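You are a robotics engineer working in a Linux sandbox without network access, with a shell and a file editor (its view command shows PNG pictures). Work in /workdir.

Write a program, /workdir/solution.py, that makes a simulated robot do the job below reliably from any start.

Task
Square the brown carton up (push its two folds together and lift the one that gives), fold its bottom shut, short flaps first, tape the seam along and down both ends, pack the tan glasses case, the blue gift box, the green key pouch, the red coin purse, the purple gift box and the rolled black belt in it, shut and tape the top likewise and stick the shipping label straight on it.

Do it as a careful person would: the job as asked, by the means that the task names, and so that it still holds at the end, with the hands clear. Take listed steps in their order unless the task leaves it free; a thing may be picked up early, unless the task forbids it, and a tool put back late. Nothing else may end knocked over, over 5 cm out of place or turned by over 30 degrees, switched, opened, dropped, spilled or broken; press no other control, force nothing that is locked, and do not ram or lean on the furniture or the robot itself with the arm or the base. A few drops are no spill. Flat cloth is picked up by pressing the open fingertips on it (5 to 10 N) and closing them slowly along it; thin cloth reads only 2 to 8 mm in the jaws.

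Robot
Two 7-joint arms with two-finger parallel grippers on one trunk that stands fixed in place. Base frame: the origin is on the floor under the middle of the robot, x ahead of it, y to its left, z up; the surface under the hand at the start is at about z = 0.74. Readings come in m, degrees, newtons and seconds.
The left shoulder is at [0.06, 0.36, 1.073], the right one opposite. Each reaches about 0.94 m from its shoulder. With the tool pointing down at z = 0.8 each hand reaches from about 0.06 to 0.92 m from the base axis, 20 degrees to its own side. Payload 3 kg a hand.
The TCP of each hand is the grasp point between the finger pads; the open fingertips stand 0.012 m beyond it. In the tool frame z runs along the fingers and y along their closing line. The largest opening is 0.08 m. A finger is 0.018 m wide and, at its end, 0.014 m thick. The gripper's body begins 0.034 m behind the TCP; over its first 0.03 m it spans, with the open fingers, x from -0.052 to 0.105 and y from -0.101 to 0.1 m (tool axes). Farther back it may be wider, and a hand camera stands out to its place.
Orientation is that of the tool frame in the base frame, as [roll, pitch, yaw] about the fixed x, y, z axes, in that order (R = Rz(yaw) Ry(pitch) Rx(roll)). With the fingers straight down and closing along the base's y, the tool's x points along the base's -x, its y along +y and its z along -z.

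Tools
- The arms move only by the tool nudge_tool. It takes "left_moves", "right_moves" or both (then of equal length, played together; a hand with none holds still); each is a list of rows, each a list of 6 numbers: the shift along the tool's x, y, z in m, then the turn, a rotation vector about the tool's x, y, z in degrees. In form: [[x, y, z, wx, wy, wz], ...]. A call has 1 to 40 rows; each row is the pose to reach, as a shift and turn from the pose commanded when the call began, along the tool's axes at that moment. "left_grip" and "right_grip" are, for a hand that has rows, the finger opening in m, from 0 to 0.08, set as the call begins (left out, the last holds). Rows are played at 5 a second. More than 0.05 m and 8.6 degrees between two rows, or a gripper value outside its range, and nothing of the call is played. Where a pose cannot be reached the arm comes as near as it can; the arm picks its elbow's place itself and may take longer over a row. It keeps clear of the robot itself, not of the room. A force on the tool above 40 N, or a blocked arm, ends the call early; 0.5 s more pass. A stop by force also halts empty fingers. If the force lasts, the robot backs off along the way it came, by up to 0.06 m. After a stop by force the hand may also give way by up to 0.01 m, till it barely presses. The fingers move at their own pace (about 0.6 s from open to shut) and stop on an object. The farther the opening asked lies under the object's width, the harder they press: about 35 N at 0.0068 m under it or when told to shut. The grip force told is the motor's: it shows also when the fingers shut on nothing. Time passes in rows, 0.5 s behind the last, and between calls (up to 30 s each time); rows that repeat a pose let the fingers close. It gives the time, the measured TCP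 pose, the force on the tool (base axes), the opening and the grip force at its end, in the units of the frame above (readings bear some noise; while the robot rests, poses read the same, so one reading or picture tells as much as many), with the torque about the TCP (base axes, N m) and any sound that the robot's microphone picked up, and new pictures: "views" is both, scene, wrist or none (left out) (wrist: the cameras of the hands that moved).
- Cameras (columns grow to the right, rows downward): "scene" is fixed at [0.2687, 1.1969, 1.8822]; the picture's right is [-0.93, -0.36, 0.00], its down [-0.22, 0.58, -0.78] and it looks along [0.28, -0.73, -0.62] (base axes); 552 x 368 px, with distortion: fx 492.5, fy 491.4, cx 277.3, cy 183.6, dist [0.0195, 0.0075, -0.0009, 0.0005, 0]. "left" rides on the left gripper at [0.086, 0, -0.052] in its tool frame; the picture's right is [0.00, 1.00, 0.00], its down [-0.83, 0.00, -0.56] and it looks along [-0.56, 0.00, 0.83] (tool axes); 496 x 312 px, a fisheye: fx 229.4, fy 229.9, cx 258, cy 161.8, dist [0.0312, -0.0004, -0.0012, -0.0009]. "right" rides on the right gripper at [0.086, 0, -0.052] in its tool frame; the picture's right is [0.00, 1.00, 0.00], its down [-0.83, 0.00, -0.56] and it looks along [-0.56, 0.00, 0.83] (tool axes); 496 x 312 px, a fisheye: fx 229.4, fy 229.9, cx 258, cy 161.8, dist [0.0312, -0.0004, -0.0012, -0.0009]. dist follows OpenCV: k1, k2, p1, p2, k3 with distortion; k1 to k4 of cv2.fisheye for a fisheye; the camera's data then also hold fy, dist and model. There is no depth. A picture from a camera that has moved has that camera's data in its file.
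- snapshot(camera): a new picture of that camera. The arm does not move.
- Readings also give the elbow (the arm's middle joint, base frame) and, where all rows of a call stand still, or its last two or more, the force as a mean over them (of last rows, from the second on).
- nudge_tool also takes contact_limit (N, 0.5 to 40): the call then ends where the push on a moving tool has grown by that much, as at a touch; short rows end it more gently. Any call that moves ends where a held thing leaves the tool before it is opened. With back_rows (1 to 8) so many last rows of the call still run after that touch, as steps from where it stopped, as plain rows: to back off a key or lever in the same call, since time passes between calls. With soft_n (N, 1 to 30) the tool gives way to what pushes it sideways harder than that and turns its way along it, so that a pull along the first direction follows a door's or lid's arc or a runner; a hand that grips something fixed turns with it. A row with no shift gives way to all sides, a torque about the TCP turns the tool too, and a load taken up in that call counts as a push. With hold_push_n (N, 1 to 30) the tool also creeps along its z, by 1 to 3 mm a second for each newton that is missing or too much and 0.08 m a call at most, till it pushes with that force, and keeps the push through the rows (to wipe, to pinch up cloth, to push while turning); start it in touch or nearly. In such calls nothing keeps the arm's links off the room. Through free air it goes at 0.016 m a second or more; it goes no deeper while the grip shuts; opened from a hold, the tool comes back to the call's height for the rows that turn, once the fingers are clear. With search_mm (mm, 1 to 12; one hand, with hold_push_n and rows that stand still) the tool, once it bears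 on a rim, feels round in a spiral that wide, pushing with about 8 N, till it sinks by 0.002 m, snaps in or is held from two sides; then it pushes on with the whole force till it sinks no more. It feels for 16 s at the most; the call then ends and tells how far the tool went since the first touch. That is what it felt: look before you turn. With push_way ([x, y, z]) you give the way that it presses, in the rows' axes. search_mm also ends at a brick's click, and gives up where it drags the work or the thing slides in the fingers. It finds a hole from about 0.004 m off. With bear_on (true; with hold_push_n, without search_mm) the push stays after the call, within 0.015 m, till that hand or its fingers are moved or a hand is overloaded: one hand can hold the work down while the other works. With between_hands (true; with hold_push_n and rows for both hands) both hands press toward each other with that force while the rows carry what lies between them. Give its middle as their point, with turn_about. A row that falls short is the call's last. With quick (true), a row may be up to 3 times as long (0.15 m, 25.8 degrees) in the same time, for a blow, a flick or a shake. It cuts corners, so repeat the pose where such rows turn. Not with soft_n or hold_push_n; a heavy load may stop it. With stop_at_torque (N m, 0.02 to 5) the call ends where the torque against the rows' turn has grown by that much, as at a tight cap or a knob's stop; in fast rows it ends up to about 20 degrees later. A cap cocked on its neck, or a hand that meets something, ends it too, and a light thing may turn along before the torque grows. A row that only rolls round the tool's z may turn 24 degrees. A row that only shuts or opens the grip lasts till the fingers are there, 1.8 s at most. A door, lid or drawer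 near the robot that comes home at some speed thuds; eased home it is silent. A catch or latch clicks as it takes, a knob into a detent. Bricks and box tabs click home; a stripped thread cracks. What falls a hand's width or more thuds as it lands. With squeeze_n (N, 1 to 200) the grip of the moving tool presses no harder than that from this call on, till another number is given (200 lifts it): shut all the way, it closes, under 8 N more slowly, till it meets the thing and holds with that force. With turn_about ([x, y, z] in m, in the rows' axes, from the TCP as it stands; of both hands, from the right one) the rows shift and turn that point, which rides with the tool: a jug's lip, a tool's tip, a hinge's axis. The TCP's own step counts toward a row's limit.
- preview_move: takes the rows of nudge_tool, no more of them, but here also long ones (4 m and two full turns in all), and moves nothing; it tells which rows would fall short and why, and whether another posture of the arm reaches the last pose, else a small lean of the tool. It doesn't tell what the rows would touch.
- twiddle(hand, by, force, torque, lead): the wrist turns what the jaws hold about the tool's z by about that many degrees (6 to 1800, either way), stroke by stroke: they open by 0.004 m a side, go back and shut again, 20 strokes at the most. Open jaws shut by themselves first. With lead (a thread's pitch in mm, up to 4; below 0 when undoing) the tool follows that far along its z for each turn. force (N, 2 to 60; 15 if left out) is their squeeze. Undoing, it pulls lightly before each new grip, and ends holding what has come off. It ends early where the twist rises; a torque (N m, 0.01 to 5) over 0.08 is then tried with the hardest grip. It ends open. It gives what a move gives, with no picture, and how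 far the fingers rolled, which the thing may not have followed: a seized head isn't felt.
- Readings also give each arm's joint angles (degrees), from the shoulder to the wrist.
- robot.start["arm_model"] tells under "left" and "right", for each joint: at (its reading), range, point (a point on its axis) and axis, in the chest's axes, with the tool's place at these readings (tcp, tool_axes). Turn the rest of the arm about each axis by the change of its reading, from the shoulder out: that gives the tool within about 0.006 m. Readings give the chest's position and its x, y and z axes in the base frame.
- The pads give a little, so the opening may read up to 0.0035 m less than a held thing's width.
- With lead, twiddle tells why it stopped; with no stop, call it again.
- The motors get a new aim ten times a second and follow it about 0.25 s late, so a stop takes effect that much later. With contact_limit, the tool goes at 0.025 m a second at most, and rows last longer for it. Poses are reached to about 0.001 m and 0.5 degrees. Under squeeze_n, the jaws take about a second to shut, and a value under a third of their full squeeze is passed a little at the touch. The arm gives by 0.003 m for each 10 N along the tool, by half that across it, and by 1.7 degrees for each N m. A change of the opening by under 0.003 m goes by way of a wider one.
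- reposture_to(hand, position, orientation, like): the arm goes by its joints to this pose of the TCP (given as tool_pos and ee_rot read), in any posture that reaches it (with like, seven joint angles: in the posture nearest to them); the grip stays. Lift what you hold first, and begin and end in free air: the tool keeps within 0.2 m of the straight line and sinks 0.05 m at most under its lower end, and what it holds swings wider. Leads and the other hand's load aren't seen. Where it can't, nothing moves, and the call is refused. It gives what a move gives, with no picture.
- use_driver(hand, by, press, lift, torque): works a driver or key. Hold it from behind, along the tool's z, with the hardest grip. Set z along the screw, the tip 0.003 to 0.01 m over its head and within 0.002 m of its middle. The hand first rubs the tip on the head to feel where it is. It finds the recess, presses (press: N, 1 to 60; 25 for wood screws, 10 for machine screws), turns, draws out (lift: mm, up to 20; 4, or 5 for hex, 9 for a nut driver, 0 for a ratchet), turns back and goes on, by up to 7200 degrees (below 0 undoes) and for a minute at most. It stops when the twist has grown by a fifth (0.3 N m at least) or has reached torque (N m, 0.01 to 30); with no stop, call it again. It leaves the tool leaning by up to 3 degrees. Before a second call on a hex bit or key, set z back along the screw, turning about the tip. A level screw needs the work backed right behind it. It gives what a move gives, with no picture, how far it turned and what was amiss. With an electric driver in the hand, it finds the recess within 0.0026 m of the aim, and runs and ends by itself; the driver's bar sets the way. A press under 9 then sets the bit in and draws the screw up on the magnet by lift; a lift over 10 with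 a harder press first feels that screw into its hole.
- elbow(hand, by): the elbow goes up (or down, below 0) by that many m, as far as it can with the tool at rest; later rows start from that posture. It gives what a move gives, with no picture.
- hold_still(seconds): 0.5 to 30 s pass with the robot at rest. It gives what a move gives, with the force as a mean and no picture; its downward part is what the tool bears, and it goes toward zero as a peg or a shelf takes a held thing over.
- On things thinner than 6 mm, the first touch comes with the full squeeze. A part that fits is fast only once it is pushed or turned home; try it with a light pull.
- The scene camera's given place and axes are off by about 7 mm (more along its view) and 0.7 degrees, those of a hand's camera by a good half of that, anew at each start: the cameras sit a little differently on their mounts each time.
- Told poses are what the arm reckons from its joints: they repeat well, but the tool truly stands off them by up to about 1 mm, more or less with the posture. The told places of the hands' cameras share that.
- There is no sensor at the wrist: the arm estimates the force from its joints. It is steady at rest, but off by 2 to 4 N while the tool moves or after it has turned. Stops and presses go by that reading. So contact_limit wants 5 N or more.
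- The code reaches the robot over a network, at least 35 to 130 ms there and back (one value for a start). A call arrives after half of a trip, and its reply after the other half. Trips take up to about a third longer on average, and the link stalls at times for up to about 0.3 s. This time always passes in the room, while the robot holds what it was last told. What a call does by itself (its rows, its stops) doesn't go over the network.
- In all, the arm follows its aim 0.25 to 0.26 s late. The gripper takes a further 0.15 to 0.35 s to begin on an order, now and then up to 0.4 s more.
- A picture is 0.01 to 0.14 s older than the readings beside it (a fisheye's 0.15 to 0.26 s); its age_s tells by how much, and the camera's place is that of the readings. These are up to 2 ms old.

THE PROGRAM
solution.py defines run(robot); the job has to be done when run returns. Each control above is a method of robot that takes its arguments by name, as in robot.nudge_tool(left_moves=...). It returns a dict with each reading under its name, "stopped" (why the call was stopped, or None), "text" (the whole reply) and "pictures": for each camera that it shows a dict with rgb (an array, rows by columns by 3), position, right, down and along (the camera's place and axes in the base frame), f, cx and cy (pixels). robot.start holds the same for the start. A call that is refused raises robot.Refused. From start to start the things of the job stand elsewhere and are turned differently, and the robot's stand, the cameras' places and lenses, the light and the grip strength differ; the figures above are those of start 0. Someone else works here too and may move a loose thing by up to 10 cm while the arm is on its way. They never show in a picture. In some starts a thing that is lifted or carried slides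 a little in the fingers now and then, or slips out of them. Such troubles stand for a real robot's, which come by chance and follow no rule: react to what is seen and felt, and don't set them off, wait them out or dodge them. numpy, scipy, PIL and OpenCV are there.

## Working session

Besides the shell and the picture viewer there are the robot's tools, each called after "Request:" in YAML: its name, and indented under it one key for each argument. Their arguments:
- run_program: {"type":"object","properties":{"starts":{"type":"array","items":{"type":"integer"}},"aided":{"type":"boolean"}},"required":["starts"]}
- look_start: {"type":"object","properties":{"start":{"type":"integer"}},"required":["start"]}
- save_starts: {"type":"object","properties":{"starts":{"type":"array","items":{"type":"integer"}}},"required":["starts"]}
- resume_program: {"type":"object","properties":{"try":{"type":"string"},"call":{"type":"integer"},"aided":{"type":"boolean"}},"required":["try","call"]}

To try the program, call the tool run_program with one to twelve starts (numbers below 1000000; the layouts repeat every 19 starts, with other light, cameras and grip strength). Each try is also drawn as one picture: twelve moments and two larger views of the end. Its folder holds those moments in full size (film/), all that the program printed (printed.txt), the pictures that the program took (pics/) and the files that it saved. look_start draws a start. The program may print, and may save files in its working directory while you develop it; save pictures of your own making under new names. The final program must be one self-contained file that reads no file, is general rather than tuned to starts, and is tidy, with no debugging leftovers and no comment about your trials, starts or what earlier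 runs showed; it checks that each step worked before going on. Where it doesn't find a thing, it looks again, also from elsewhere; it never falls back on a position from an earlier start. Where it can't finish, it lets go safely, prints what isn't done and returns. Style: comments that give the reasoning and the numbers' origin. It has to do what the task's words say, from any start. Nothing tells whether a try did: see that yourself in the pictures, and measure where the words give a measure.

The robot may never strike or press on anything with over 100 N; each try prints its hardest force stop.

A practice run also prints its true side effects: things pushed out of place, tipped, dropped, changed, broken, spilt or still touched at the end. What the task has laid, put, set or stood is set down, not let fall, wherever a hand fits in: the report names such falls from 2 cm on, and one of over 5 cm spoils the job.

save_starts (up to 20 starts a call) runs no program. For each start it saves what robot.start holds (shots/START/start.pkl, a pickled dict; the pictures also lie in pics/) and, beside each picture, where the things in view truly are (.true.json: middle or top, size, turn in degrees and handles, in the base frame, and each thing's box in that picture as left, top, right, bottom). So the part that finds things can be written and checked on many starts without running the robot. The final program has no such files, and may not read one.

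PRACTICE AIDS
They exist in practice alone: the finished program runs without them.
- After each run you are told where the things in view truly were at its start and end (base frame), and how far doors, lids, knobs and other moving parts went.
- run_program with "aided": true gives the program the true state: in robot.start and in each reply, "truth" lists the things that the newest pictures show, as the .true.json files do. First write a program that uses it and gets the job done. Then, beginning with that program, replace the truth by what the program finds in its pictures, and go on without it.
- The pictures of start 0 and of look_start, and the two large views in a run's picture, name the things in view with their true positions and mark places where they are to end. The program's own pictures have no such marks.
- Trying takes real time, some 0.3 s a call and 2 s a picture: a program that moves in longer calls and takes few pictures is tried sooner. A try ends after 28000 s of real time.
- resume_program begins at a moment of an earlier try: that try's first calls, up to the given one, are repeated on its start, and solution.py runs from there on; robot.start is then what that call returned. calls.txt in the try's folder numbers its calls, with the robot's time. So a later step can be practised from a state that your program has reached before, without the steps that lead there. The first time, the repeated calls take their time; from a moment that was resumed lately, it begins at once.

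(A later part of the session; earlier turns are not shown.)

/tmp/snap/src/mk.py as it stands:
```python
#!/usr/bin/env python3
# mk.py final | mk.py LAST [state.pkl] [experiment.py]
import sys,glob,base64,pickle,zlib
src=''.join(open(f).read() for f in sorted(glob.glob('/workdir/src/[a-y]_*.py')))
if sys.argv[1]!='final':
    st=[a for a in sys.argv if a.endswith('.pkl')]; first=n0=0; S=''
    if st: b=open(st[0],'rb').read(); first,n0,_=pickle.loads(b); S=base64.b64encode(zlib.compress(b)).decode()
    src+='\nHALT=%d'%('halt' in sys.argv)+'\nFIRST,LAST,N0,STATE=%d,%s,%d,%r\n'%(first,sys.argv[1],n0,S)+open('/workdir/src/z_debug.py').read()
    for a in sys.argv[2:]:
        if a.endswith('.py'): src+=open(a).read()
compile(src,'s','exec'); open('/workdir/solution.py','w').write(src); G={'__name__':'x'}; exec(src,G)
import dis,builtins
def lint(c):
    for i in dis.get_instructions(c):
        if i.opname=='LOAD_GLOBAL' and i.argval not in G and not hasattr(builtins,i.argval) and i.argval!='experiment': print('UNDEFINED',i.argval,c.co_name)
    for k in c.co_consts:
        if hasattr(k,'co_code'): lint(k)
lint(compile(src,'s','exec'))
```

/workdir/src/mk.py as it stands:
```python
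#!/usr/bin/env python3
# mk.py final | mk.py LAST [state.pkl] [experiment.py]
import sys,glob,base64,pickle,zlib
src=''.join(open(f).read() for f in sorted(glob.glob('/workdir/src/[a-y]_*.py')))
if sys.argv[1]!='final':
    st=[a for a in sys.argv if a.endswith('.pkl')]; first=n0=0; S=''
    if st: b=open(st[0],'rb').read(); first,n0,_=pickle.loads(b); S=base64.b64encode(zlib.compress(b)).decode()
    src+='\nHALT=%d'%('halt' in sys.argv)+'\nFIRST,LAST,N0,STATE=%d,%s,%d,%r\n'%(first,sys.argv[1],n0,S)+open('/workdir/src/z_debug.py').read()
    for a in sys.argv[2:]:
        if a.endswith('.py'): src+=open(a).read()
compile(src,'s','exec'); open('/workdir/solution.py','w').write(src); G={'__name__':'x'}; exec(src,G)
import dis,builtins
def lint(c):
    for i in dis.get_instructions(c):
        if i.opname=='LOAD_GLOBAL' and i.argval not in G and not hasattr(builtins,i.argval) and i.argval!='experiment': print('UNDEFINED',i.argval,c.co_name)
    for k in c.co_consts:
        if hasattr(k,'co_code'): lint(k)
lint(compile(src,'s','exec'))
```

Request:
run_program:
  starts: [314,315,316,317,318,319,320,321,322,323,327,332]
  aided: true

```text
start 314: the program ran to its end; ended at 1189 s after 456 calls; force stops 0; side effects: none; picture: runs/075_start314/film.png
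truly, at the start (base frame, m): brown carton middle [0.661, 0.109, 0.742], turned -77.0 degrees; tan glasses case middle [0.684, 0.504, 0.756], turned -168.0 degrees; brown carton inside top [0.617, 0.099, 0.828], turned -77.0 degrees; blue gift box middle [0.778, -0.435, 0.751], turned 63.0 degrees; green key pouch middle [0.593, -0.416, 0.751], turned 174.0 degrees; red coin purse middle [0.886, 0.221, 0.752], turned -104.0 degrees; purple gift box middle [0.891, -0.411, 0.754], turned 103.0 degrees; rolled black belt middle [0.673, 0.353, 0.755], turned 165.0 degrees; shipping label middle [0.769, 0.365, 0.815], turned -82.0 degrees; brown carton back bottom flap middle [0.607, -0.078, 0.752], turned to 0.0 degrees (shut 90.0, open 0.0); brown carton back wall middle [0.699, -0.057, 0.752], turned to 178.0 degrees (shut 90.0, open 0.0); brown carton left bottom flap middle [0.565, 0.123, 0.749], turned to 0.0 degrees (shut 90.0, open 0.0); brown carton left wall middle [0.653, 0.143, 0.749], turned to 2.0 degrees (shut 90.0, open 0.0); brown carton front bottom flap middle [0.569, 0.088, 0.742], turned to 0.0 degrees (shut 90.0, open 0.0); brown carton back top flap middle [0.79, -0.036, 0.752], turned to 0.0 degrees (shut 90.0, open 0.0); red tape gun middle [0.794, -0.251, 0.769], turned 17.0 degrees
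truly, at the end (base frame, m): brown carton middle [0.636, -0.089, 0.792], turned 169.0 degrees; shipping label middle [0.64, -0.045, 0.845], turned -101.0 degrees; label feeder middle [0.794, 0.369, 0.777], turned -82.0 degrees; brown carton front top flap middle [0.645, -0.047, 0.843], turned to 90.2 degrees (shut 90.0, open 0.0); red tape gun middle [0.787, -0.249, 0.769], turned 18.0 degrees; brown carton back top flap middle [0.657, 0.04, 0.843], turned to 89.9 degrees (shut 90.0, open 0.0); brown carton back wall middle [0.665, 0.082, 0.792], turned to 91.8 degrees (shut 90.0, open 0.0); brown carton right top flap middle [0.574, 0.013, 0.839], turned to 89.9 degrees (shut 90.0, open 0.0)
truly, parts that move: brown carton back bottom flap turns from 90 (shut) to 0 (open) degrees: 0 at the start, 0 to 90.1 on the way, 90 at the end; brown carton back wall turns from 90 (shut) to 0 (open) degrees: 178 at the start, 48.2 to 178 on the way, 91.8 at the end; brown carton left bottom flap turns from 90 (shut) to 0 (open) degrees: 0 at the start, 0 to 150.8 on the way, 89.7 at the end; brown carton left wall turns from 90 (shut) to 0 (open) degrees: 2 at the start, 2 to 131.8 on the way, 88.2 at the end; brown carton front bottom flap turns from 90 (shut) to 0 (open) degrees: 0 at the start, -0.1 to 90.3 on the way, 90 at the end; brown carton back top flap turns from 90 (shut) to 0 (open) degrees: 0 at the start, -67.2 to 90.1 on the way, 89.9 at the end; brown carton left top flap turns from 90 (shut) to 0 (open) degrees: 0 at the start, -68.9 to 142.7 on the way, 89.9 at the end; brown carton front top flap turns from 90 (shut) to 0 (open) degrees: 0 at the start, -67.8 to 90.3 on the way, 90.2 at the end

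start 315: the program ran to its end; ended at 1512 s after 633 calls; force stops 0; side effects: none; picture: runs/075_start315/film.png
truly, at the start (base frame, m): brown carton middle [0.738, 0.185, 0.742], turned -90.0 degrees; tan glasses case middle [0.602, 0.573, 0.756], turned 57.0 degrees; brown carton inside top [0.693, 0.185, 0.828], turned -90.0 degrees; blue gift box middle [0.793, -0.341, 0.751], turned 30.0 degrees; green key pouch middle [0.672, -0.406, 0.751], turned -81.0 degrees; red coin purse middle [0.743, 0.367, 0.752], turned 148.0 degrees; purple gift box middle [0.914, -0.332, 0.754], turned 66.0 degrees; rolled black belt middle [0.618, 0.445, 0.755], turned -17.0 degrees; shipping label middle [0.848, 0.45, 0.815], turned -90.0 degrees; brown carton back bottom flap middle [0.644, 0.015, 0.752], turned to 0.0 degrees (shut 90.0, open 0.0); brown carton right bottom flap middle [0.648, -0.02, 0.745], turned to -0.0 degrees (shut 90.0, open 0.0)
truly, at the end (base frame, m): brown carton middle [0.633, -0.06, 0.792], turned 169.0 degrees; shipping label middle [0.64, -0.016, 0.845], turned -101.0 degrees; brown carton back top flap middle [0.653, 0.069, 0.843], turned to 89.9 degrees (shut 90.0, open 0.0); brown carton back wall middle [0.661, 0.112, 0.792], turned to 91.8 degrees (shut 90.0, open 0.0); brown carton right top flap middle [0.57, 0.042, 0.839], turned to 89.9 degrees (shut 90.0, open 0.0); red tape gun middle [0.742, -0.197, 0.769], turned 1.0 degrees; brown carton right wall middle [0.527, 0.049, 0.792], turned to 88.2 degrees (shut 90.0, open 0.0); brown carton front top flap middle [0.641, -0.017, 0.843], turned to 90.2 degrees (shut 90.0, open 0.0); label feeder middle [0.874, 0.45, 0.777], turned -90.0 degrees
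truly, parts that move: brown carton back bottom flap turns from 90 (shut) to 0 (open) degrees: 0 at the start, 0 to 90.3 on the way, 90 at the end; brown carton right bottom flap turns from 90 (shut) to 0 (open) degrees: -0 at the start, -0 to 149.6 on the way, 89.7 at the end; brown carton back wall turns from 90 (shut) to 0 (open) degrees: 178 at the start, 47.6 to 178 on the way, 91.8 at the end; brown carton front bottom flap turns from 90 (shut) to 0 (open) degrees: 0 at the start, 0 to 90.3 on the way, 90 at the end; brown carton back top flap turns from 90 (shut) to 0 (open) degrees: 0 at the start, -68.4 to 90.1 on the way, 89.9 at the end; brown carton left bottom flap turns from 90 (shut) to 0 (open) degrees: 0 at the start, 0 to 149.9 on the way, 89.7 at the end; brown carton left wall turns from 90 (shut) to 0 (open) degrees: 2 at the start, 2 to 132.4 on the way, 88.2 at the end; brown carton left top flap turns from 90 (shut) to 0 (open) degrees: 0 at the start, -68 to 142.8 on the way, 89.9 at the end

start 316: the program ran to its end; ended at 1241 s after 465 calls; force stops 0; side effects: none; picture: runs/075_start316/film.png
truly, at the start (base frame, m): tan glasses case middle [0.621, 0.502, 0.756], turned -87.0 degrees; brown carton inside top [0.693, 0.185, 0.828], turned -90.0 degrees; blue gift box middle [0.763, -0.32, 0.751], turned -2.0 degrees; green key pouch middle [0.686, -0.401, 0.751], turned 168.0 degrees; red coin purse middle [0.939, 0.263, 0.752], turned 51.0 degrees; purple gift box middle [0.887, -0.383, 0.754], turned 143.0 degrees; rolled black belt middle [0.753, 0.417, 0.755], turned -167.0 degrees; shipping label middle [0.848, 0.45, 0.815], turned -90.0 degrees; brown carton left bottom flap middle [0.648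, 0.22, 0.749], turned to 0.0 degrees (shut 90.0, open 0.0); brown carton front bottom flap middle [0.644, 0.185, 0.742], turned to 0.0 degrees (shut 90.0, open 0.0); brown carton right bottom flap middle [0.648, -0.02, 0.745], turned to -0.0 degrees (shut 90.0, open 0.0); brown carton back bottom flap middle [0.644, 0.015, 0.752], turned to 0.0 degrees (shut 90.0, open 0.0); brown carton left wall middle [0.738, 0.22, 0.749], turned to 2.0 degrees (shut 90.0, open 0.0); red tape gun middle [0.752, -0.2, 0.769], turned 0.0 degrees; brown carton back wall middle [0.738, 0.015, 0.752], turned to 178.0 degrees (shut 90.0, open 0.0); brown carton left top flap middle [0.828, 0.22, 0.749], turned to 0.0 degrees (shut 90.0, open 0.0)
truly, at the end (base frame, m): brown carton middle [0.631, -0.058, 0.792], turned 170.0 degrees; shipping label middle [0.633, -0.016, 0.845], turned -100.0 degrees; brown carton back top flap middle [0.649, 0.072, 0.843], turned to 89.9 degrees (shut 90.0, open 0.0); brown carton back wall middle [0.657, 0.114, 0.792], turned to 91.8 degrees (shut 90.0, open 0.0); brown carton right top flap middle [0.566, 0.043, 0.839], turned to 89.9 degrees (shut 90.0, open 0.0); red tape gun middle [0.747, -0.197, 0.769], turned 2.0 degrees; brown carton right wall middle [0.524, 0.05, 0.792], turned to 88.2 degrees (shut 90.0, open 0.0); brown carton front top flap middle [0.638, -0.015, 0.843], turned to 90.2 degrees (shut 90.0, open 0.0); label feeder middle [0.874, 0.45, 0.777], turned -90.0 degrees
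truly, parts that move: brown carton left bottom flap turns from 90 (shut) to 0 (open) degrees: 0 at the start, 0 to 149.3 on the way, 89.7 at the end; brown carton front bottom flap turns from 90 (shut) to 0 (open) degrees: 0 at the start, -0.1 to 90.3 on the way, 90 at the end; brown carton right bottom flap turns from 90 (shut) to 0 (open) degrees: -0 at the start, -0 to 149.4 on the way, 89.7 at the end; brown carton back bottom flap turns from 90 (shut) to 0 (open) degrees: 0 at the start, 0 to 90.1 on the way, 90 at the end; brown carton left wall turns from 90 (shut) to 0 (open) degrees: 2 at the start, 2 to 131.8 on the way, 88.2 at the end; brown carton back wall turns from 90 (shut) to 0 (open) degrees: 178 at the start, 48.2 to 178 on the way, 91.8 at the end; brown carton left top flap turns from 90 (shut) to 0 (open) degrees: 0 at the start, -67.6 to 142.7 on the way, 89.9 at the end; brown carton back top flap turns from 90 (shut) to 0 (open) degrees: 0 at the start, -67 to 90.1 on the way, 89.9 at the end

start 317: the program ran to its end; ended at 1202 s after 446 calls; force stops 0; side effects: none; picture: runs/075_start317/film.png
truly, at the start (base frame, m): brown carton middle [0.74, 0.131, 0.742], turned -94.0 degrees; tan glasses case middle [0.641, 0.493, 0.756], turned 31.0 degrees; brown carton inside top [0.696, 0.134, 0.828], turned -94.0 degrees; blue gift box middle [0.716, -0.388, 0.751], turned -26.0 degrees; green key pouch middle [0.584, -0.386, 0.751], turned 49.0 degrees; red coin purse middle [0.695, 0.333, 0.752], turned -156.0 degrees; purple gift box middle [0.837, -0.381, 0.754], turned 169.0 degrees; rolled black belt middle [0.59, 0.314, 0.755], turned -162.0 degrees; shipping label middle [0.821, 0.357, 0.815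], turned -82.0 degrees; red tape gun middle [0.718, -0.228, 0.769], turned -10.0 degrees; brown carton left bottom flap middle [0.653, 0.172, 0.749], turned to 0.0 degrees (shut 90.0, open 0.0); brown carton right bottom flap middle [0.637, -0.067, 0.745], turned to -0.0 degrees (shut 90.0, open 0.0); brown carton back wall middle [0.729, -0.038, 0.752], turned to 178.0 degrees (shut 90.0, open 0.0); brown carton back bottom flap middle [0.635, -0.032, 0.752], turned to 0.0 degrees (shut 90.0, open 0.0); brown carton front bottom flap middle [0.646, 0.137, 0.742], turned to 0.0 degrees (shut 90.0, open 0.0); brown carton back top flap middle [0.823, -0.044, 0.752], turned to 0.0 degrees (shut 90.0, open 0.0)
truly, at the end (base frame, m): brown carton middle [0.631, -0.076, 0.792], turned 168.0 degrees; shipping label middle [0.638, -0.036, 0.845], turned -101.0 degrees; red tape gun middle [0.712, -0.225, 0.769], turned -10.0 degrees; brown carton back top flap middle [0.654, 0.053, 0.843], turned to 90.1 degrees (shut 90.0, open 0.0); brown carton back wall middle [0.663, 0.095, 0.792], turned to 91.5 degrees (shut 90.0, open 0.0); label feeder middle [0.847, 0.36, 0.777], turned -82.0 degrees; brown carton front top flap middle [0.64, -0.033, 0.843], turned to 90.2 degrees (shut 90.0, open 0.0); brown carton right top flap middle [0.57, 0.027, 0.839], turned to 89.9 degrees (shut 90.0, open 0.0)
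truly, parts that move: brown carton left bottom flap turns from 90 (shut) to 0 (open) degrees: 0 at the start, 0 to 150.3 on the way, 89.7 at the end; brown carton right bottom flap turns from 90 (shut) to 0 (open) degrees: -0 at the start, -0 to 149.6 on the way, 89.7 at the end; brown carton back wall turns from 90 (shut) to 0 (open) degrees: 178 at the start, 48.5 to 178 on the way, 91.5 at the end; brown carton back bottom flap turns from 90 (shut) to 0 (open) degrees: 0 at the start, 0 to 90.3 on the way, 90 at the end; brown carton front bottom flap turns from 90 (shut) to 0 (open) degrees: 0 at the start, 0 to 90.3 on the way, 90 at the end; brown carton back top flap turns from 90 (shut) to 0 (open) degrees: 0 at the start, -67.9 to 90.3 on the way, 90.1 at the end; brown carton left wall turns from 90 (shut) to 0 (open) degrees: 2 at the start, 2 to 131.5 on the way, 88.5 at the end; brown carton left top flap turns from 90 (shut) to 0 (open) degrees: 0 at the start, -68.6 to 142.7 on the way, 89.9 at the end

start 318: the program ran to its end; ended at 1166 s after 445 calls; force stops 0; side effects: none; picture: runs/075_start318/film.png
truly, at the start (base frame, m): brown carton middle [0.722, 0.219, 0.742], turned -99.0 degrees; tan glasses case middle [0.595, 0.487, 0.756], turned 85.0 degrees; brown carton inside top [0.678, 0.226, 0.828], turned -99.0 degrees; blue gift box middle [0.69, -0.403, 0.751], turned 49.0 degrees; green key pouch middle [0.643, -0.31, 0.751], turned 1.0 degrees; red coin purse middle [0.733, 0.552, 0.752], turned -172.0 degrees; purple gift box middle [0.82, -0.335, 0.754], turned 39.0 degrees; rolled black belt middle [0.715, 0.412, 0.755], turned 70.0 degrees; shipping label middle [0.856, 0.486, 0.815], turned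 -108.0 degrees; brown carton right bottom flap middle [0.602, 0.03, 0.745], turned to -0.0 degrees (shut 90.0, open 0.0); brown carton back bottom flap middle [0.603, 0.065, 0.752], turned to 0.0 degrees (shut 90.0, open 0.0); brown carton back wall middle [0.696, 0.051, 0.752], turned to 178.0 degrees (shut 90.0, open 0.0); red tape gun middle [0.73, -0.196, 0.769], turned 5.0 degrees; brown carton back top flap middle [0.789, 0.037, 0.752], turned to 0.0 degrees (shut 90.0, open 0.0); brown carton front bottom flap middle [0.629, 0.233, 0.742], turned to 0.0 degrees (shut 90.0, open 0.0); brown carton left bottom flap middle [0.638, 0.267, 0.749], turned to 0.0 degrees (shut 90.0, open 0.0)
truly, at the end (base frame, m): brown carton middle [0.633, -0.051, 0.792], turned 170.0 degrees; shipping label middle [0.64, -0.009, 0.845], turned -99.0 degrees; brown carton back top flap middle [0.65, 0.079, 0.843], turned to 90.1 degrees (shut 90.0, open 0.0); brown carton back wall middle [0.657, 0.121, 0.792], turned to 91.8 degrees (shut 90.0, open 0.0); brown carton right top flap middle [0.568, 0.05, 0.839], turned to 89.9 degrees (shut 90.0, open 0.0); red tape gun middle [0.725, -0.193, 0.769], turned 6.0 degrees; brown carton right wall middle [0.525, 0.056, 0.792], turned to 88.2 degrees (shut 90.0, open 0.0); brown carton front top flap middle [0.64, -0.008, 0.843], turned to 90.2 degrees (shut 90.0, open 0.0)
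truly, parts that move: brown carton right bottom flap turns from 90 (shut) to 0 (open) degrees: -0 at the start, -0 to 149.1 on the way, 89.7 at the end; brown carton back bottom flap turns from 90 (shut) to 0 (open) degrees: 0 at the start, 0 to 90.3 on the way, 90 at the end; brown carton back wall turns from 90 (shut) to 0 (open) degrees: 178 at the start, 48.1 to 178 on the way, 91.8 at the end; brown carton back top flap turns from 90 (shut) to 0 (open) degrees: 0 at the start, -67.3 to 90.3 on the way, 90.1 at the end; brown carton front bottom flap turns from 90 (shut) to 0 (open) degrees: 0 at the start, -0.1 to 90.3 on the way, 90 at the end; brown carton left bottom flap turns from 90 (shut) to 0 (open) degrees: 0 at the start, 0 to 150.4 on the way, 89.7 at the end; brown carton left wall turns from 90 (shut) to 0 (open) degrees: 2 at the start, 2 to 131.9 on the way, 88.2 at the end; brown carton front top flap turns from 90 (shut) to 0 (open) degrees: 0 at the start, -68 to 90.3 on the way, 90.2 at the end

start 319: the program ran to its end; ended at 1269 s after 499 calls; force stops 0; side effects: none; picture: runs/075_start319/film.png
truly, at the start (base frame, m): tan glasses case middle [0.608, 0.483, 0.756], turned -77.0 degrees; brown carton inside top [0.693, 0.085, 0.828], turned -90.0 degrees; blue gift box middle [0.819, -0.485, 0.751], turned 177.0 degrees; green key pouch middle [0.603, -0.438, 0.751], turned 75.0 degrees; red coin purse middle [0.736, 0.469, 0.752], turned 40.0 degrees; purple gift box middle [0.919, -0.475, 0.754], turned -99.0 degrees; rolled black belt middle [0.61, 0.356, 0.755], turned -43.0 degrees; shipping label middle [0.848, 0.35, 0.815], turned -90.0 degrees; brown carton right bottom flap middle [0.648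, -0.12, 0.745], turned to -0.0 degrees (shut 90.0, open 0.0); brown carton back bottom flap middle [0.644, -0.085, 0.752], turned to 0.0 degrees (shut 90.0, open 0.0); brown carton right wall middle [0.738, -0.12, 0.745], turned to 2.0 degrees (shut 90.0, open 0.0); brown carton left bottom flap middle [0.648, 0.12, 0.749], turned to 0.0 degrees (shut 90.0, open 0.0); brown carton back wall middle [0.738, -0.085, 0.752], turned to 178.0 degrees (shut 90.0, open 0.0); red tape gun middle [0.752, -0.3, 0.769], turned 0.0 degrees; label feeder middle [0.874, 0.35, 0.777], turned -90.0 degrees; brown carton left wall middle [0.738, 0.12, 0.749], turned to 2.0 degrees (shut 90.0, open 0.0)
truly, at the end (base frame, m): brown carton middle [0.635, -0.091, 0.792], turned 168.0 degrees; shipping label middle [0.644, -0.049, 0.845], turned -102.0 degrees; red tape gun middle [0.746, -0.294, 0.769], turned 1.0 degrees; brown carton front top flap middle [0.644, -0.049, 0.843], turned to 90.2 degrees (shut 90.0, open 0.0); brown carton back top flap middle [0.657, 0.037, 0.843], turned to 89.8 degrees (shut 90.0, open 0.0); brown carton back wall middle [0.666, 0.08, 0.792], turned to 91.8 degrees (shut 90.0, open 0.0); label feeder middle [0.874, 0.35, 0.777], turned -90.0 degrees; brown carton right top flap middle [0.574, 0.012, 0.839], turned to 89.9 degrees (shut 90.0, open 0.0)
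truly, parts that move: brown carton right bottom flap turns from 90 (shut) to 0 (open) degrees: -0 at the start, -0 to 148.2 on the way, 89.7 at the end; brown carton back bottom flap turns from 90 (shut) to 0 (open) degrees: 0 at the start, 0 to 90 on the way, 90 at the end; brown carton right wall turns from 90 (shut) to 0 (open) degrees: 2 at the start, 2 to 131.6 on the way, 88.2 at the end; brown carton left bottom flap turns from 90 (shut) to 0 (open) degrees: 0 at the start, 0 to 150.2 on the way, 89.7 at the end; brown carton back wall turns from 90 (shut) to 0 (open) degrees: 178 at the start, 48.4 to 178 on the way, 91.8 at the end; brown carton left wall turns from 90 (shut) to 0 (open) degrees: 2 at the start, 2 to 131.6 on the way, 88.2 at the end; brown carton front bottom flap turns from 90 (shut) to 0 (open) degrees: 0 at the start, 0 to 90.3 on the way, 90 at the end; brown carton back top flap turns from 90 (shut) to 0 (open) degrees: 0 at the start, -67.1 to 89.9 on the way, 89.8 at the end

start 320: the program ran to its end; ended at 1184 s after 438 calls; force stops 0; side effects: none; picture: runs/075_start320/film.png
truly, at the start (base frame, m): brown carton middle [0.669, 0.104, 0.742], turned -92.0 degrees; tan glasses case middle [0.71, 0.363, 0.756], turned -109.0 degrees; brown carton inside top [0.624, 0.106, 0.828], turned -92.0 degrees; blue gift box middle [0.634, -0.452, 0.751], turned 81.0 degrees; green key pouch middle [0.746, -0.416, 0.751], turned -7.0 degrees; red coin purse middle [0.595, 0.32, 0.752], turned -87.0 degrees; purple gift box middle [0.917, -0.451, 0.754], turned -139.0 degrees; rolled black belt middle [0.601, 0.54, 0.755], turned -67.0 degrees; shipping label middle [0.83, 0.424, 0.815], turned -101.0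 degrees; brown carton back bottom flap middle [0.57, -0.063, 0.752], turned to 0.0 degrees (shut 90.0, open 0.0); brown carton back wall middle [0.664, -0.065, 0.752], turned to 178.0 degrees (shut 90.0, open 0.0); red tape gun middle [0.777, -0.269, 0.769], turned 7.0 degrees; brown carton back top flap middle [0.758, -0.068, 0.752], turned to 0.0 degrees (shut 90.0, open 0.0); brown carton left bottom flap middle [0.58, 0.142, 0.749], turned to 0.0 degrees (shut 90.0, open 0.0); brown carton left wall middle [0.67, 0.139, 0.749], turned to 2.0 degrees (shut 90.0, open 0.0); brown carton front bottom flap middle [0.575, 0.107, 0.742], turned to 0.0 degrees (shut 90.0, open 0.0)
truly, at the end (base frame, m): brown carton middle [0.634, -0.089, 0.792], turned 168.0 degrees; shipping label middle [0.637, -0.046, 0.845], turned -101.0 degrees; red tape gun middle [0.771, -0.269, 0.769], turned 8.0 degrees; brown carton front top flap middle [0.643, -0.047, 0.843], turned to 90.2 degrees (shut 90.0, open 0.0); brown carton back top flap middle [0.656, 0.039, 0.843], turned to 89.9 degrees (shut 90.0, open 0.0); label feeder middle [0.855, 0.419, 0.777], turned -101.0 degrees; brown carton back wall middle [0.665, 0.082, 0.792], turned to 91.8 degrees (shut 90.0, open 0.0); brown carton right top flap middle [0.573, 0.013, 0.839], turned to 89.9 degrees (shut 90.0, open 0.0)
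truly, parts that move: brown carton back bottom flap turns from 90 (shut) to 0 (open) degrees: 0 at the start, 0 to 90 on the way, 90 at the end; brown carton back wall turns from 90 (shut) to 0 (open) degrees: 178 at the start, 48.5 to 178 on the way, 91.8 at the end; brown carton back top flap turns from 90 (shut) to 0 (open) degrees: 0 at the start, -67.4 to 90.1 on the way, 89.9 at the end; brown carton left bottom flap turns from 90 (shut) to 0 (open) degrees: 0 at the start, 0 to 150.1 on the way, 89.7 at the end; brown carton left wall turns from 90 (shut) to 0 (open) degrees: 2 at the start, 2 to 131.5 on the way, 88.2 at the end; brown carton front bottom flap turns from 90 (shut) to 0 (open) degrees: 0 at the start, 0 to 90.3 on the way, 90 at the end; brown carton front top flap turns from 90 (shut) to 0 (open) degrees: 0 at the start, -67.6 to 90.3 on the way, 90.2 at the end; brown carton left top flap turns from 90 (shut) to 0 (open) degrees: 0 at the start, -68.1 to 142.8 on the way, 89.9 at the end

start 321: the program ran to its end; ended at 1370 s after 500 calls; force stops 1, the hardest at 43 N; side effects: order tissue was pushed out of place; picture: runs/075_start321/film.png
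truly, at the start (base frame, m): brown carton middle [0.707, 0.202, 0.742], turned -95.0 degrees; tan glasses case middle [0.674, 0.571, 0.756], turned -76.0 degrees; brown carton inside top [0.662, 0.206, 0.828], turned -95.0 degrees; blue gift box middle [0.893, -0.335, 0.751], turned 131.0 degrees; green key pouch middle [0.629, -0.357, 0.751], turned 39.0 degrees; red coin purse middle [0.938, 0.274, 0.752], turned -107.0 degrees; purple gift box middle [0.747, -0.323, 0.754], turned -83.0 degrees; rolled black belt middle [0.69, 0.435, 0.755], turned -145.0 degrees; shipping label middle [0.857, 0.453, 0.815], turned -75.0 degrees; red tape gun middle [0.797, -0.169, 0.769], turned -4.0 degrees; brown carton right bottom flap middle [0.599, 0.005, 0.745], turned to -0.0 degrees (shut 90.0, open 0.0); brown carton left bottom flap middle [0.62, 0.245, 0.749], turned to 0.0 degrees (shut 90.0, open 0.0); brown carton back wall middle [0.692, 0.033, 0.752], turned to 178.0 degrees (shut 90.0, open 0.0); brown carton back bottom flap middle [0.599, 0.041, 0.752], turned to 0.0 degrees (shut 90.0, open 0.0); brown carton front bottom flap middle [0.613, 0.21, 0.742], turned to 0.0 degrees (shut 90.0, open 0.0); brown carton back top flap middle [0.786, 0.024, 0.752], turned to 0.0 degrees (shut 90.0, open 0.0)
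truly, at the end (base frame, m): brown carton middle [0.626, -0.041, 0.792], turned 170.0 degrees; shipping label middle [0.857, 0.453, 0.815], turned -75.0 degrees; brown carton back top flap middle [0.646, 0.097, 0.869], turned to 53.3 degrees (shut 90.0, open 0.0); brown carton back wall middle [0.652, 0.131, 0.792], turned to 91.7 degrees (shut 90.0, open 0.0); brown carton right top flap middle [0.562, 0.06, 0.84], turned to 88.7 degrees (shut 90.0, open 0.0); brown carton right wall middle [0.519, 0.067, 0.792], turned to 88.3 degrees (shut 90.0, open 0.0); brown carton front top flap middle [0.632, -0.007, 0.869], turned to 53.3 degrees (shut 90.0, open 0.0)
truly, parts that move: brown carton right bottom flap turns from 90 (shut) to 0 (open) degrees: -0 at the start, -0 to 150.4 on the way, 89.7 at the end; brown carton left bottom flap turns from 90 (shut) to 0 (open) degrees: 0 at the start, 0 to 149.5 on the way, 89.7 at the end; brown carton back wall turns from 90 (shut) to 0 (open) degrees: 178 at the start, 47.6 to 178 on the way, 91.7 at the end; brown carton back bottom flap turns from 90 (shut) to 0 (open) degrees: 0 at the start, 0 to 90.2 on the way, 90 at the end; brown carton front bottom flap turns from 90 (shut) to 0 (open) degrees: 0 at the start, -0.3 to 90.3 on the way, 90 at the end; brown carton back top flap turns from 90 (shut) to 0 (open) degrees: 0 at the start, -67.6 to 90.2 on the way, 53.3 at the end; brown carton left wall turns from 90 (shut) to 0 (open) degrees: 2 at the start, 2 to 132.4 on the way, 88.3 at the end; brown carton front top flap turns from 90 (shut) to 0 (open) degrees: 0 at the start, -67.9 to 90.2 on the way, 53.3 at the end

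start 322: the program ran to its end; ended at 1277 s after 496 calls; force stops 0; side effects: none; picture: runs/075_start322/film.png
truly, at the start (base frame, m): brown carton middle [0.738, 0.085, 0.742], turned -90.0 degrees; tan glasses case middle [0.811, 0.472, 0.756], turned -163.0 degrees; brown carton inside top [0.693, 0.085, 0.828], turned -90.0 degrees; blue gift box middle [0.788, -0.481, 0.751], turned 73.0 degrees; green key pouch middle [0.625, -0.495, 0.751], turned 34.0 degrees; red coin purse middle [0.627, 0.459, 0.752], turned -164.0 degrees; purple gift box middle [0.894, -0.499, 0.754], turned -22.0 degrees; rolled black belt middle [0.625, 0.331, 0.755], turned 91.0 degrees; shipping label middle [0.848, 0.35, 0.815], turned -90.0 degrees; red tape gun middle [0.752, -0.3, 0.769], turned 0.0 degrees; brown carton back bottom flap middle [0.644, -0.085, 0.752], turned to 0.0 degrees (shut 90.0, open 0.0); brown carton back wall middle [0.738, -0.085, 0.752], turned to 178.0 degrees (shut 90.0, open 0.0); brown carton left bottom flap middle [0.648, 0.12, 0.749], turned to 0.0 degrees (shut 90.0, open 0.0); brown carton front bottom flap middle [0.644, 0.085, 0.742], turned to 0.0 degrees (shut 90.0, open 0.0); brown carton back top flap middle [0.832, -0.085, 0.752], turned to 0.0 degrees (shut 90.0, open 0.0); brown carton left wall middle [0.738, 0.12, 0.749], turned to 2.0 degrees (shut 90.0, open 0.0)
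truly, at the end (base frame, m): brown carton middle [0.628, -0.091, 0.792], turned 168.0 degrees; shipping label middle [0.639, -0.049, 0.845], turned -102.0 degrees; red tape gun middle [0.748, -0.297, 0.769], turned 1.0 degrees; brown carton front top flap middle [0.637, -0.048, 0.843], turned to 90.2 degrees (shut 90.0, open 0.0); brown carton back top flap middle [0.651, 0.038, 0.843], turned to 90.1 degrees (shut 90.0, open 0.0); brown carton back wall middle [0.66, 0.08, 0.792], turned to 91.7 degrees (shut 90.0, open 0.0); brown carton right top flap middle [0.567, 0.012, 0.839], turned to 89.9 degrees (shut 90.0, open 0.0); label feeder middle [0.874, 0.35, 0.777], turned -90.0 degrees
truly, parts that move: brown carton back bottom flap turns from 90 (shut) to 0 (open) degrees: 0 at the start, 0 to 90.1 on the way, 90 at the end; brown carton back wall turns from 90 (shut) to 0 (open) degrees: 178 at the start, 47.9 to 178 on the way, 91.7 at the end; brown carton left bottom flap turns from 90 (shut) to 0 (open) degrees: 0 at the start, 0 to 149.6 on the way, 89.7 at the end; brown carton front bottom flap turns from 90 (shut) to 0 (open) degrees: 0 at the start, 0 to 90.3 on the way, 90 at the end; brown carton back top flap turns from 90 (shut) to 0 (open) degrees: 0 at the start, -66.9 to 90.3 on the way, 90.1 at the end; brown carton left wall turns from 90 (shut) to 0 (open) degrees: 2 at the start, 2 to 132.1 on the way, 88.3 at the end; brown carton left top flap turns from 90 (shut) to 0 (open) degrees: 0 at the start, -68.1 to 142.7 on the way, 89.9 at the end; brown carton right bottom flap turns from 90 (shut) to 0 (open) degrees: -0 at the start, -0 to 149 on the way, 89.7 at the end

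start 323: the program ran to its end; ended at 1301 s after 514 calls; force stops 0; side effects: none; picture: runs/075_start323/film.png
truly, at the start (base frame, m): tan glasses case middle [0.753, 0.232, 0.756], turned 85.0 degrees; brown carton inside top [0.665, 0.004, 0.828], turned -105.0 degrees; blue gift box middle [0.856, -0.623, 0.751], turned 150.0 degrees; green key pouch middle [0.818, -0.505, 0.751], turned -62.0 degrees; red coin purse middle [0.904, -0.104, 0.752], turned -137.0 degrees; purple gift box middle [0.62, -0.58, 0.754], turned 58.0 degrees; rolled black belt middle [0.667, 0.213, 0.755], turned -47.0 degrees; shipping label middle [0.876, 0.267, 0.815], turned -102.0 degrees; brown carton right bottom flap middle [0.568, -0.182, 0.745], turned to -0.0 degrees (shut 90.0, open 0.0); brown carton back bottom flap middle [0.573, -0.147, 0.752], turned to 0.0 degrees (shut 90.0, open 0.0); brown carton right wall middle [0.655, -0.205, 0.745], turned to 2.0 degrees (shut 90.0, open 0.0); brown carton back wall middle [0.664, -0.171, 0.752], turned to 178.0 degrees (shut 90.0, open 0.0); brown carton left bottom flap middle [0.63, 0.05, 0.749], turned to 0.0 degrees (shut 90.0, open 0.0); brown carton front bottom flap middle [0.617, 0.017, 0.742], turned to 0.0 degrees (shut 90.0, open 0.0); brown carton left wall middle [0.717, 0.027, 0.749], turned to 2.0 degrees (shut 90.0, open 0.0); brown carton back top flap middle [0.755, -0.195, 0.752], turned to 0.0 degrees (shut 90.0, open 0.0)
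truly, at the end (base frame, m): brown carton middle [0.636, -0.09, 0.792], turned 168.0 degrees; shipping label middle [0.643, -0.047, 0.845], turned -101.0 degrees; red tape gun middle [0.781, -0.357, 0.769], turned -7.0 degrees; brown carton front top flap middle [0.645, -0.048, 0.843], turned to 90.2 degrees (shut 90.0, open 0.0); brown carton back top flap middle [0.658, 0.039, 0.843], turned to 90.0 degrees (shut 90.0, open 0.0); brown carton back wall middle [0.666, 0.081, 0.792], turned to 91.8 degrees (shut 90.0, open 0.0); brown carton right top flap middle [0.574, 0.013, 0.839], turned to 89.9 degrees (shut 90.0, open 0.0)
truly, parts that move: brown carton right bottom flap turns from 90 (shut) to 0 (open) degrees: -0 at the start, -0 to 150.4 on the way, 89.7 at the end; brown carton back bottom flap turns from 90 (shut) to 0 (open) degrees: 0 at the start, 0 to 90.2 on the way, 90 at the end; brown carton right wall turns from 90 (shut) to 0 (open) degrees: 2 at the start, 2 to 132.3 on the way, 88.2 at the end; brown carton back wall turns from 90 (shut) to 0 (open) degrees: 178 at the start, 47.7 to 178 on the way, 91.8 at the end; brown carton left bottom flap turns from 90 (shut) to 0 (open) degrees: 0 at the start, 0 to 149.2 on the way, 89.7 at the end; brown carton front bottom flap turns from 90 (shut) to 0 (open) degrees: 0 at the start, -0.1 to 90.3 on the way, 90.1 at the end; brown carton left wall turns from 90 (shut) to 0 (open) degrees: 2 at the start, 2 to 132.3 on the way, 88.2 at the end; brown carton back top flap turns from 90 (shut) to 0 (open) degrees: 0 at the start, -67.7 to 90.1 on the way, 90 at the end

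start 327: the program ran to its end; ended at 1331 s after 517 calls; force stops 0; side effects: none; picture: runs/075_start327/film.png
truly, at the start (base frame, m): brown carton middle [0.652, 0.251, 0.742], turned -68.0 degrees; tan glasses case middle [0.719, 0.694, 0.756], turned -99.0 degrees; brown carton inside top [0.61, 0.234, 0.828], turned -68.0 degrees; blue gift box middle [0.772, -0.292, 0.751], turned 25.0 degrees; green key pouch middle [0.603, -0.247, 0.751], turned -114.0 degrees; red coin purse middle [0.626, 0.457, 0.752], turned 143.0 degrees; purple gift box middle [0.926, -0.238, 0.754], turned 44.0 degrees; rolled black belt middle [0.87, 0.68, 0.755], turned 101.0 degrees; shipping label middle [0.839, 0.538, 0.815], turned -97.0 degrees; red tape gun middle [0.755, -0.088, 0.769], turned -8.0 degrees; brown carton back bottom flap middle [0.629, 0.058, 0.752], turned to 0.0 degrees (shut 90.0, open 0.0); brown carton back wall middle [0.716, 0.093, 0.752], turned to 178.0 degrees (shut 90.0, open 0.0); brown carton left bottom flap middle [0.555, 0.249, 0.749], turned to 0.0 degrees (shut 90.0, open 0.0); brown carton back top flap middle [0.803, 0.129, 0.752], turned to 0.0 degrees (shut 90.0, open 0.0); brown carton left wall middle [0.638, 0.283, 0.749], turned to 2.0 degrees (shut 90.0, open 0.0); brown carton front bottom flap middle [0.565, 0.215, 0.742], turned to 0.0 degrees (shut 90.0, open 0.0)
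truly, at the end (base frame, m): brown carton middle [0.616, 0.071, 0.792], turned 172.0 degrees; shipping label middle [0.621, 0.112, 0.845], turned -97.0 degrees; brown carton back top flap middle [0.629, 0.201, 0.843], turned to 90.0 degrees (shut 90.0, open 0.0); brown carton right top flap middle [0.548, 0.169, 0.839], turned to 89.9 degrees (shut 90.0, open 0.0); brown carton back wall middle [0.635, 0.243, 0.792], turned to 91.8 degrees (shut 90.0, open 0.0); brown carton right wall middle [0.505, 0.174, 0.792], turned to 88.2 degrees (shut 90.0, open 0.0); brown carton front top flap middle [0.622, 0.114, 0.843], turned to 90.2 degrees (shut 90.0, open 0.0); brown carton left top flap middle [0.703, 0.145, 0.839], turned to 89.9 degrees (shut 90.0, open 0.0); brown carton left wall middle [0.746, 0.14, 0.792], turned to 88.2 degrees (shut 90.0, open 0.0); brown carton front bottom flap middle [0.622, 0.114, 0.742], turned to 90.0 degrees (shut 90.0, open 0.0)
truly, parts that move: brown carton back bottom flap turns from 90 (shut) to 0 (open) degrees: 0 at the start, 0 to 90.1 on the way, 90 at the end; brown carton back wall turns from 90 (shut) to 0 (open) degrees: 178 at the start, 47.7 to 178 on the way, 91.8 at the end; brown carton left bottom flap turns from 90 (shut) to 0 (open) degrees: 0 at the start, 0 to 150.5 on the way, 89.7 at the end; brown carton back top flap turns from 90 (shut) to 0 (open) degrees: 0 at the start, -68 to 90.2 on the way, 90 at the end; brown carton left wall turns from 90 (shut) to 0 (open) degrees: 2 at the start, 2 to 132.3 on the way, 88.2 at the end; brown carton front bottom flap turns from 90 (shut) to 0 (open) degrees: 0 at the start, 0 to 90.3 on the way, 90 at the end; brown carton left top flap turns from 90 (shut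) to 0 (open) degrees: 0 at the start, -68.6 to 142.8 on the way, 89.9 at the end; brown carton front top flap turns from 90 (shut) to 0 (open) degrees: 0 at the start, -67.8 to 90.3 on the way, 90.2 at the end

start 332: the program ran to its end; ended at 1279 s after 482 calls; force stops 0; side effects: none; picture: runs/075_start332/film.png
truly, at the start (base frame, m): tan glasses case middle [0.744, 0.478, 0.756], turned 60.0 degrees; brown carton inside top [0.624, 0.141, 0.828], turned -95.0 degrees; blue gift box middle [0.792, -0.396, 0.751], turned 83.0 degrees; green key pouch middle [0.67, -0.42, 0.751], turned -43.0 degrees; red coin purse middle [0.912, 0.235, 0.752], turned 1.0 degrees; purple gift box middle [0.931, -0.327, 0.754], turned -76.0 degrees; rolled black belt middle [0.623, 0.406, 0.755], turned -162.0 degrees; shipping label middle [0.853, 0.395, 0.815], turned -93.0 degrees; brown carton back bottom flap middle [0.56, -0.024, 0.752], turned to 0.0 degrees (shut 90.0, open 0.0); brown carton back wall middle [0.654, -0.032, 0.752], turned to 178.0 degrees (shut 90.0, open 0.0); brown carton left bottom flap middle [0.582, 0.18, 0.749], turned to 0.0 degrees (shut 90.0, open 0.0); red tape gun middle [0.722, -0.231, 0.769], turned -4.0 degrees; brown carton left wall middle [0.671, 0.172, 0.749], turned to 2.0 degrees (shut 90.0, open 0.0); brown carton front bottom flap middle [0.575, 0.145, 0.742], turned to 0.0 degrees (shut 90.0, open 0.0); brown carton back top flap middle [0.747, -0.04, 0.752], turned to 0.0 degrees (shut 90.0, open 0.0); brown carton left top flap middle [0.761, 0.164, 0.749], turned to 0.0 degrees (shut 90.0, open 0.0)
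truly, at the end (base frame, m): brown carton middle [0.632, -0.08, 0.792], turned 168.0 degrees; shipping label middle [0.641, -0.039, 0.845], turned -102.0 degrees; red tape gun middle [0.717, -0.23, 0.769], turned -3.0 degrees; brown carton back top flap middle [0.655, 0.049, 0.843], turned to 89.9 degrees (shut 90.0, open 0.0); brown carton back wall middle [0.664, 0.091, 0.792], turned to 91.8 degrees (shut 90.0, open 0.0); brown carton front top flap middle [0.641, -0.038, 0.843], turned to 90.2 degrees (shut 90.0, open 0.0); brown carton right top flap middle [0.571, 0.023, 0.839], turned to 89.9 degrees (shut 90.0, open 0.0); label feeder middle [0.879, 0.393, 0.777], turned -93.0 degrees
truly, parts that move: brown carton back bottom flap turns from 90 (shut) to 0 (open) degrees: 0 at the start, 0 to 90.2 on the way, 90 at the end; brown carton back wall turns from 90 (shut) to 0 (open) degrees: 178 at the start, 47.8 to 178 on the way, 91.8 at the end; brown carton left bottom flap turns from 90 (shut) to 0 (open) degrees: 0 at the start, 0 to 149.8 on the way, 89.7 at the end; brown carton left wall turns from 90 (shut) to 0 (open) degrees: 2 at the start, 2 to 132.2 on the way, 88.2 at the end; brown carton front bottom flap turns from 90 (shut) to 0 (open) degrees: 0 at the start, -0.3 to 90.3 on the way, 90.1 at the end; brown carton back top flap turns from 90 (shut) to 0 (open) degrees: 0 at the start, -68.2 to 90.1 on the way, 89.9 at the end; brown carton left top flap turns from 90 (shut) to 0 (open) degrees: 0 at the start, -68.5 to 142.8 on the way, 89.9 at the end; brown carton front top flap turns from 90 (shut) to 0 (open) degrees: 0 at the start, -67.6 to 90.3 on the way, 90.2 at the end
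```

```bash
cd /workdir; src/mk.py final; cat dev/s.sh; for r in runs/075*; do echo "== $r $(grep -h -E '^(droop|TAPE|label|Done|Not done|EXC)' $r/log.txt | cut -c1-40 | tr '\n' ' ')"; grep -h '^Trying' $r/log.txt | cut -c1-170; done; cat v/plan1.txt | cut -c1-200
```

```text
#!/bin/bash
# s.sh [prefix]: troubles and doubtful looks only
cd /workdir; P=${1:-$(ls runs | tail -1 | cut -c1-3)}
for R in runs/$P*; do echo "## $R"; python3 - $R/log.txt <<'PY'
import sys,re
step=None
for l in open(sys.argv[1]):
    l=l.rstrip()
    if l.startswith('STEP'): step=l; continue
    show=False
    if l.startswith('LOC'):
        f=[float(x) for x in re.findall(r' f([\d.]+)',l)]; e=re.search(r'err\((.*?)\)',l); o=re.search(r'off (\w+)',l)[1]
        show=max(f)<.7 or (e and max(abs(float(x)) for x in e[1].split())>4) or o=='None' or int(o)>15
    elif re.match(r' c\d',l): show=bool(re.search('STOP|SHORT|REFUSED|thud',l)) and 'changed by as much' not in l
    elif l.startswith('droop'): show=abs(float(l.split()[1]))>3
    elif l.startswith('INSIDE'): show='None' in l
    elif l.startswith('SURVEY') and step and step.startswith('STEP 0'): show=not l.startswith('SURVEY 6') or bool(re.search(r'[ (]-?([4-9]|\d\d)[ )]',l[9:]))
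    elif l.startswith(('TAPE','label','Done','END')): print('  '+l); continue
    else: show=not l.startswith(('SHIFT','Trying'))
    if show:
        if step: print(step); step=None
        print('  '+l[:700 if l.startswith(('EXC',' ')) else 230][:330])
PY
done; date
== runs/075_start314 droop -0.2 TAPE 0.16 0.52 0.50 0.75 droop 0.1 TAPE 0.18 0.53 0.52 0.77 label f1.00 Done. 
== runs/075_start315 droop -0.6 TAPE 0.22 0.50 0.53 0.77 droop -17.1 droop -0.4 TAPE 0.38 0.49 0.53 0.78 label f1.00 Done. 
Trying to tape the bottom: the load slipped out of the fingers.
Trying to tape the bottom: the load slipped out of the fingers.
Trying to tape the bottom: the load slipped out of the fingers.
Trying to tape the top: the tape gun has turned in the fingers.
Trying to tape the top: the load slipped out of the fingers.
Trying to tape the top: the load slipped out of the fingers.
== runs/075_start316 droop -0.0 TAPE 0.29 0.42 0.54 0.80 droop -0.3 TAPE 0.38 0.42 0.54 0.78 label f1.00 Done. 
== runs/075_start317 droop -1.3 TAPE 0.22 0.42 0.50 0.81 droop -0.7 TAPE 0.28 0.41 0.52 0.79 label f1.00 Done. 
== runs/075_start318 droop -0.6 TAPE 0.21 0.49 0.53 0.80 droop -0.2 TAPE 0.35 0.47 0.53 0.76 label f1.00 Done. 
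== runs/075_start319 droop 0.3 TAPE 0.28 0.47 0.50 0.73 droop 0.8 TAPE 0.29 0.46 0.50 0.77 label f1.00 Done. 
Trying to pack the purple gift box: the load slipped out of the fingers.
Trying to tape the top: the load slipped out of the fingers.
== runs/075_start320 droop -0.0 TAPE 0.22 0.41 0.48 0.80 droop -0.4 TAPE 0.25 0.41 0.49 0.80 label f1.00 Done. 
== runs/075_start321 droop -0.5 TAPE 0.29 0.47 0.53 0.77 droop -0.8 Not done: tape the top; peel the label o 
Trying to pack the green key pouch: the load slipped out of the fingers.
Trying to pack the rolled black belt: the load slipped out of the fingers.
Trying to pack the rolled black belt: the load slipped out of the fingers.
Trying to tape the top: a move was stopped: stopped in row 8 (right hand): the force on the tool passed its limit at 43 N (the readings are from after the stop); the comm
Trying to tape the top: a hand could not reach its pose.
Trying to tape the top: a hand could not reach its pose.
Trying to tape the top: a hand could not reach its pose.
Trying to tape the top: a hand could not reach its pose.
== runs/075_start322 droop 0.3 TAPE 0.21 0.45 0.49 0.75 droop 1.6 TAPE 0.21 0.44 0.50 0.76 label f1.00 Done. 
Trying to tape the bottom: the load slipped out of the fingers.
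Trying to pack the green key pouch: the load slipped out of the fingers.
== runs/075_start323 droop -0.3 TAPE 0.32 0.53 0.53 0.81 droop 0.4 TAPE 0.44 0.53 0.53 0.82 label f1.00 Done. 
Trying to make room round the carton: the hand felt nothing where it was to press.
== runs/075_start327 droop -0.5 TAPE 0.24 0.43 0.54 0.81 droop -0.5 TAPE 0.41 0.41 0.54 0.78 label f1.00 Done. 
Trying to pack the rolled black belt: the load slipped out of the fingers.
Trying to tape the top: the load slipped out of the fingers.
== runs/075_start332 droop 0.4 TAPE 0.25 0.46 0.50 0.78 droop -0.3 TAPE 0.26 0.44 0.51 0.78 label f1.00 Done. 
1008 1 t32 8 TROUBLE 14 the fingers cannot get at the green key pouch {}
1087 4 t33 7 TROUBLE 16 the fingers cannot get at the purple gift box {(12, 'moved blue'): np.float64(673.6238400544936)}
1101 18 t28 7 TROUBLE 12 the fingers cannot get at the blue gift box {}
```

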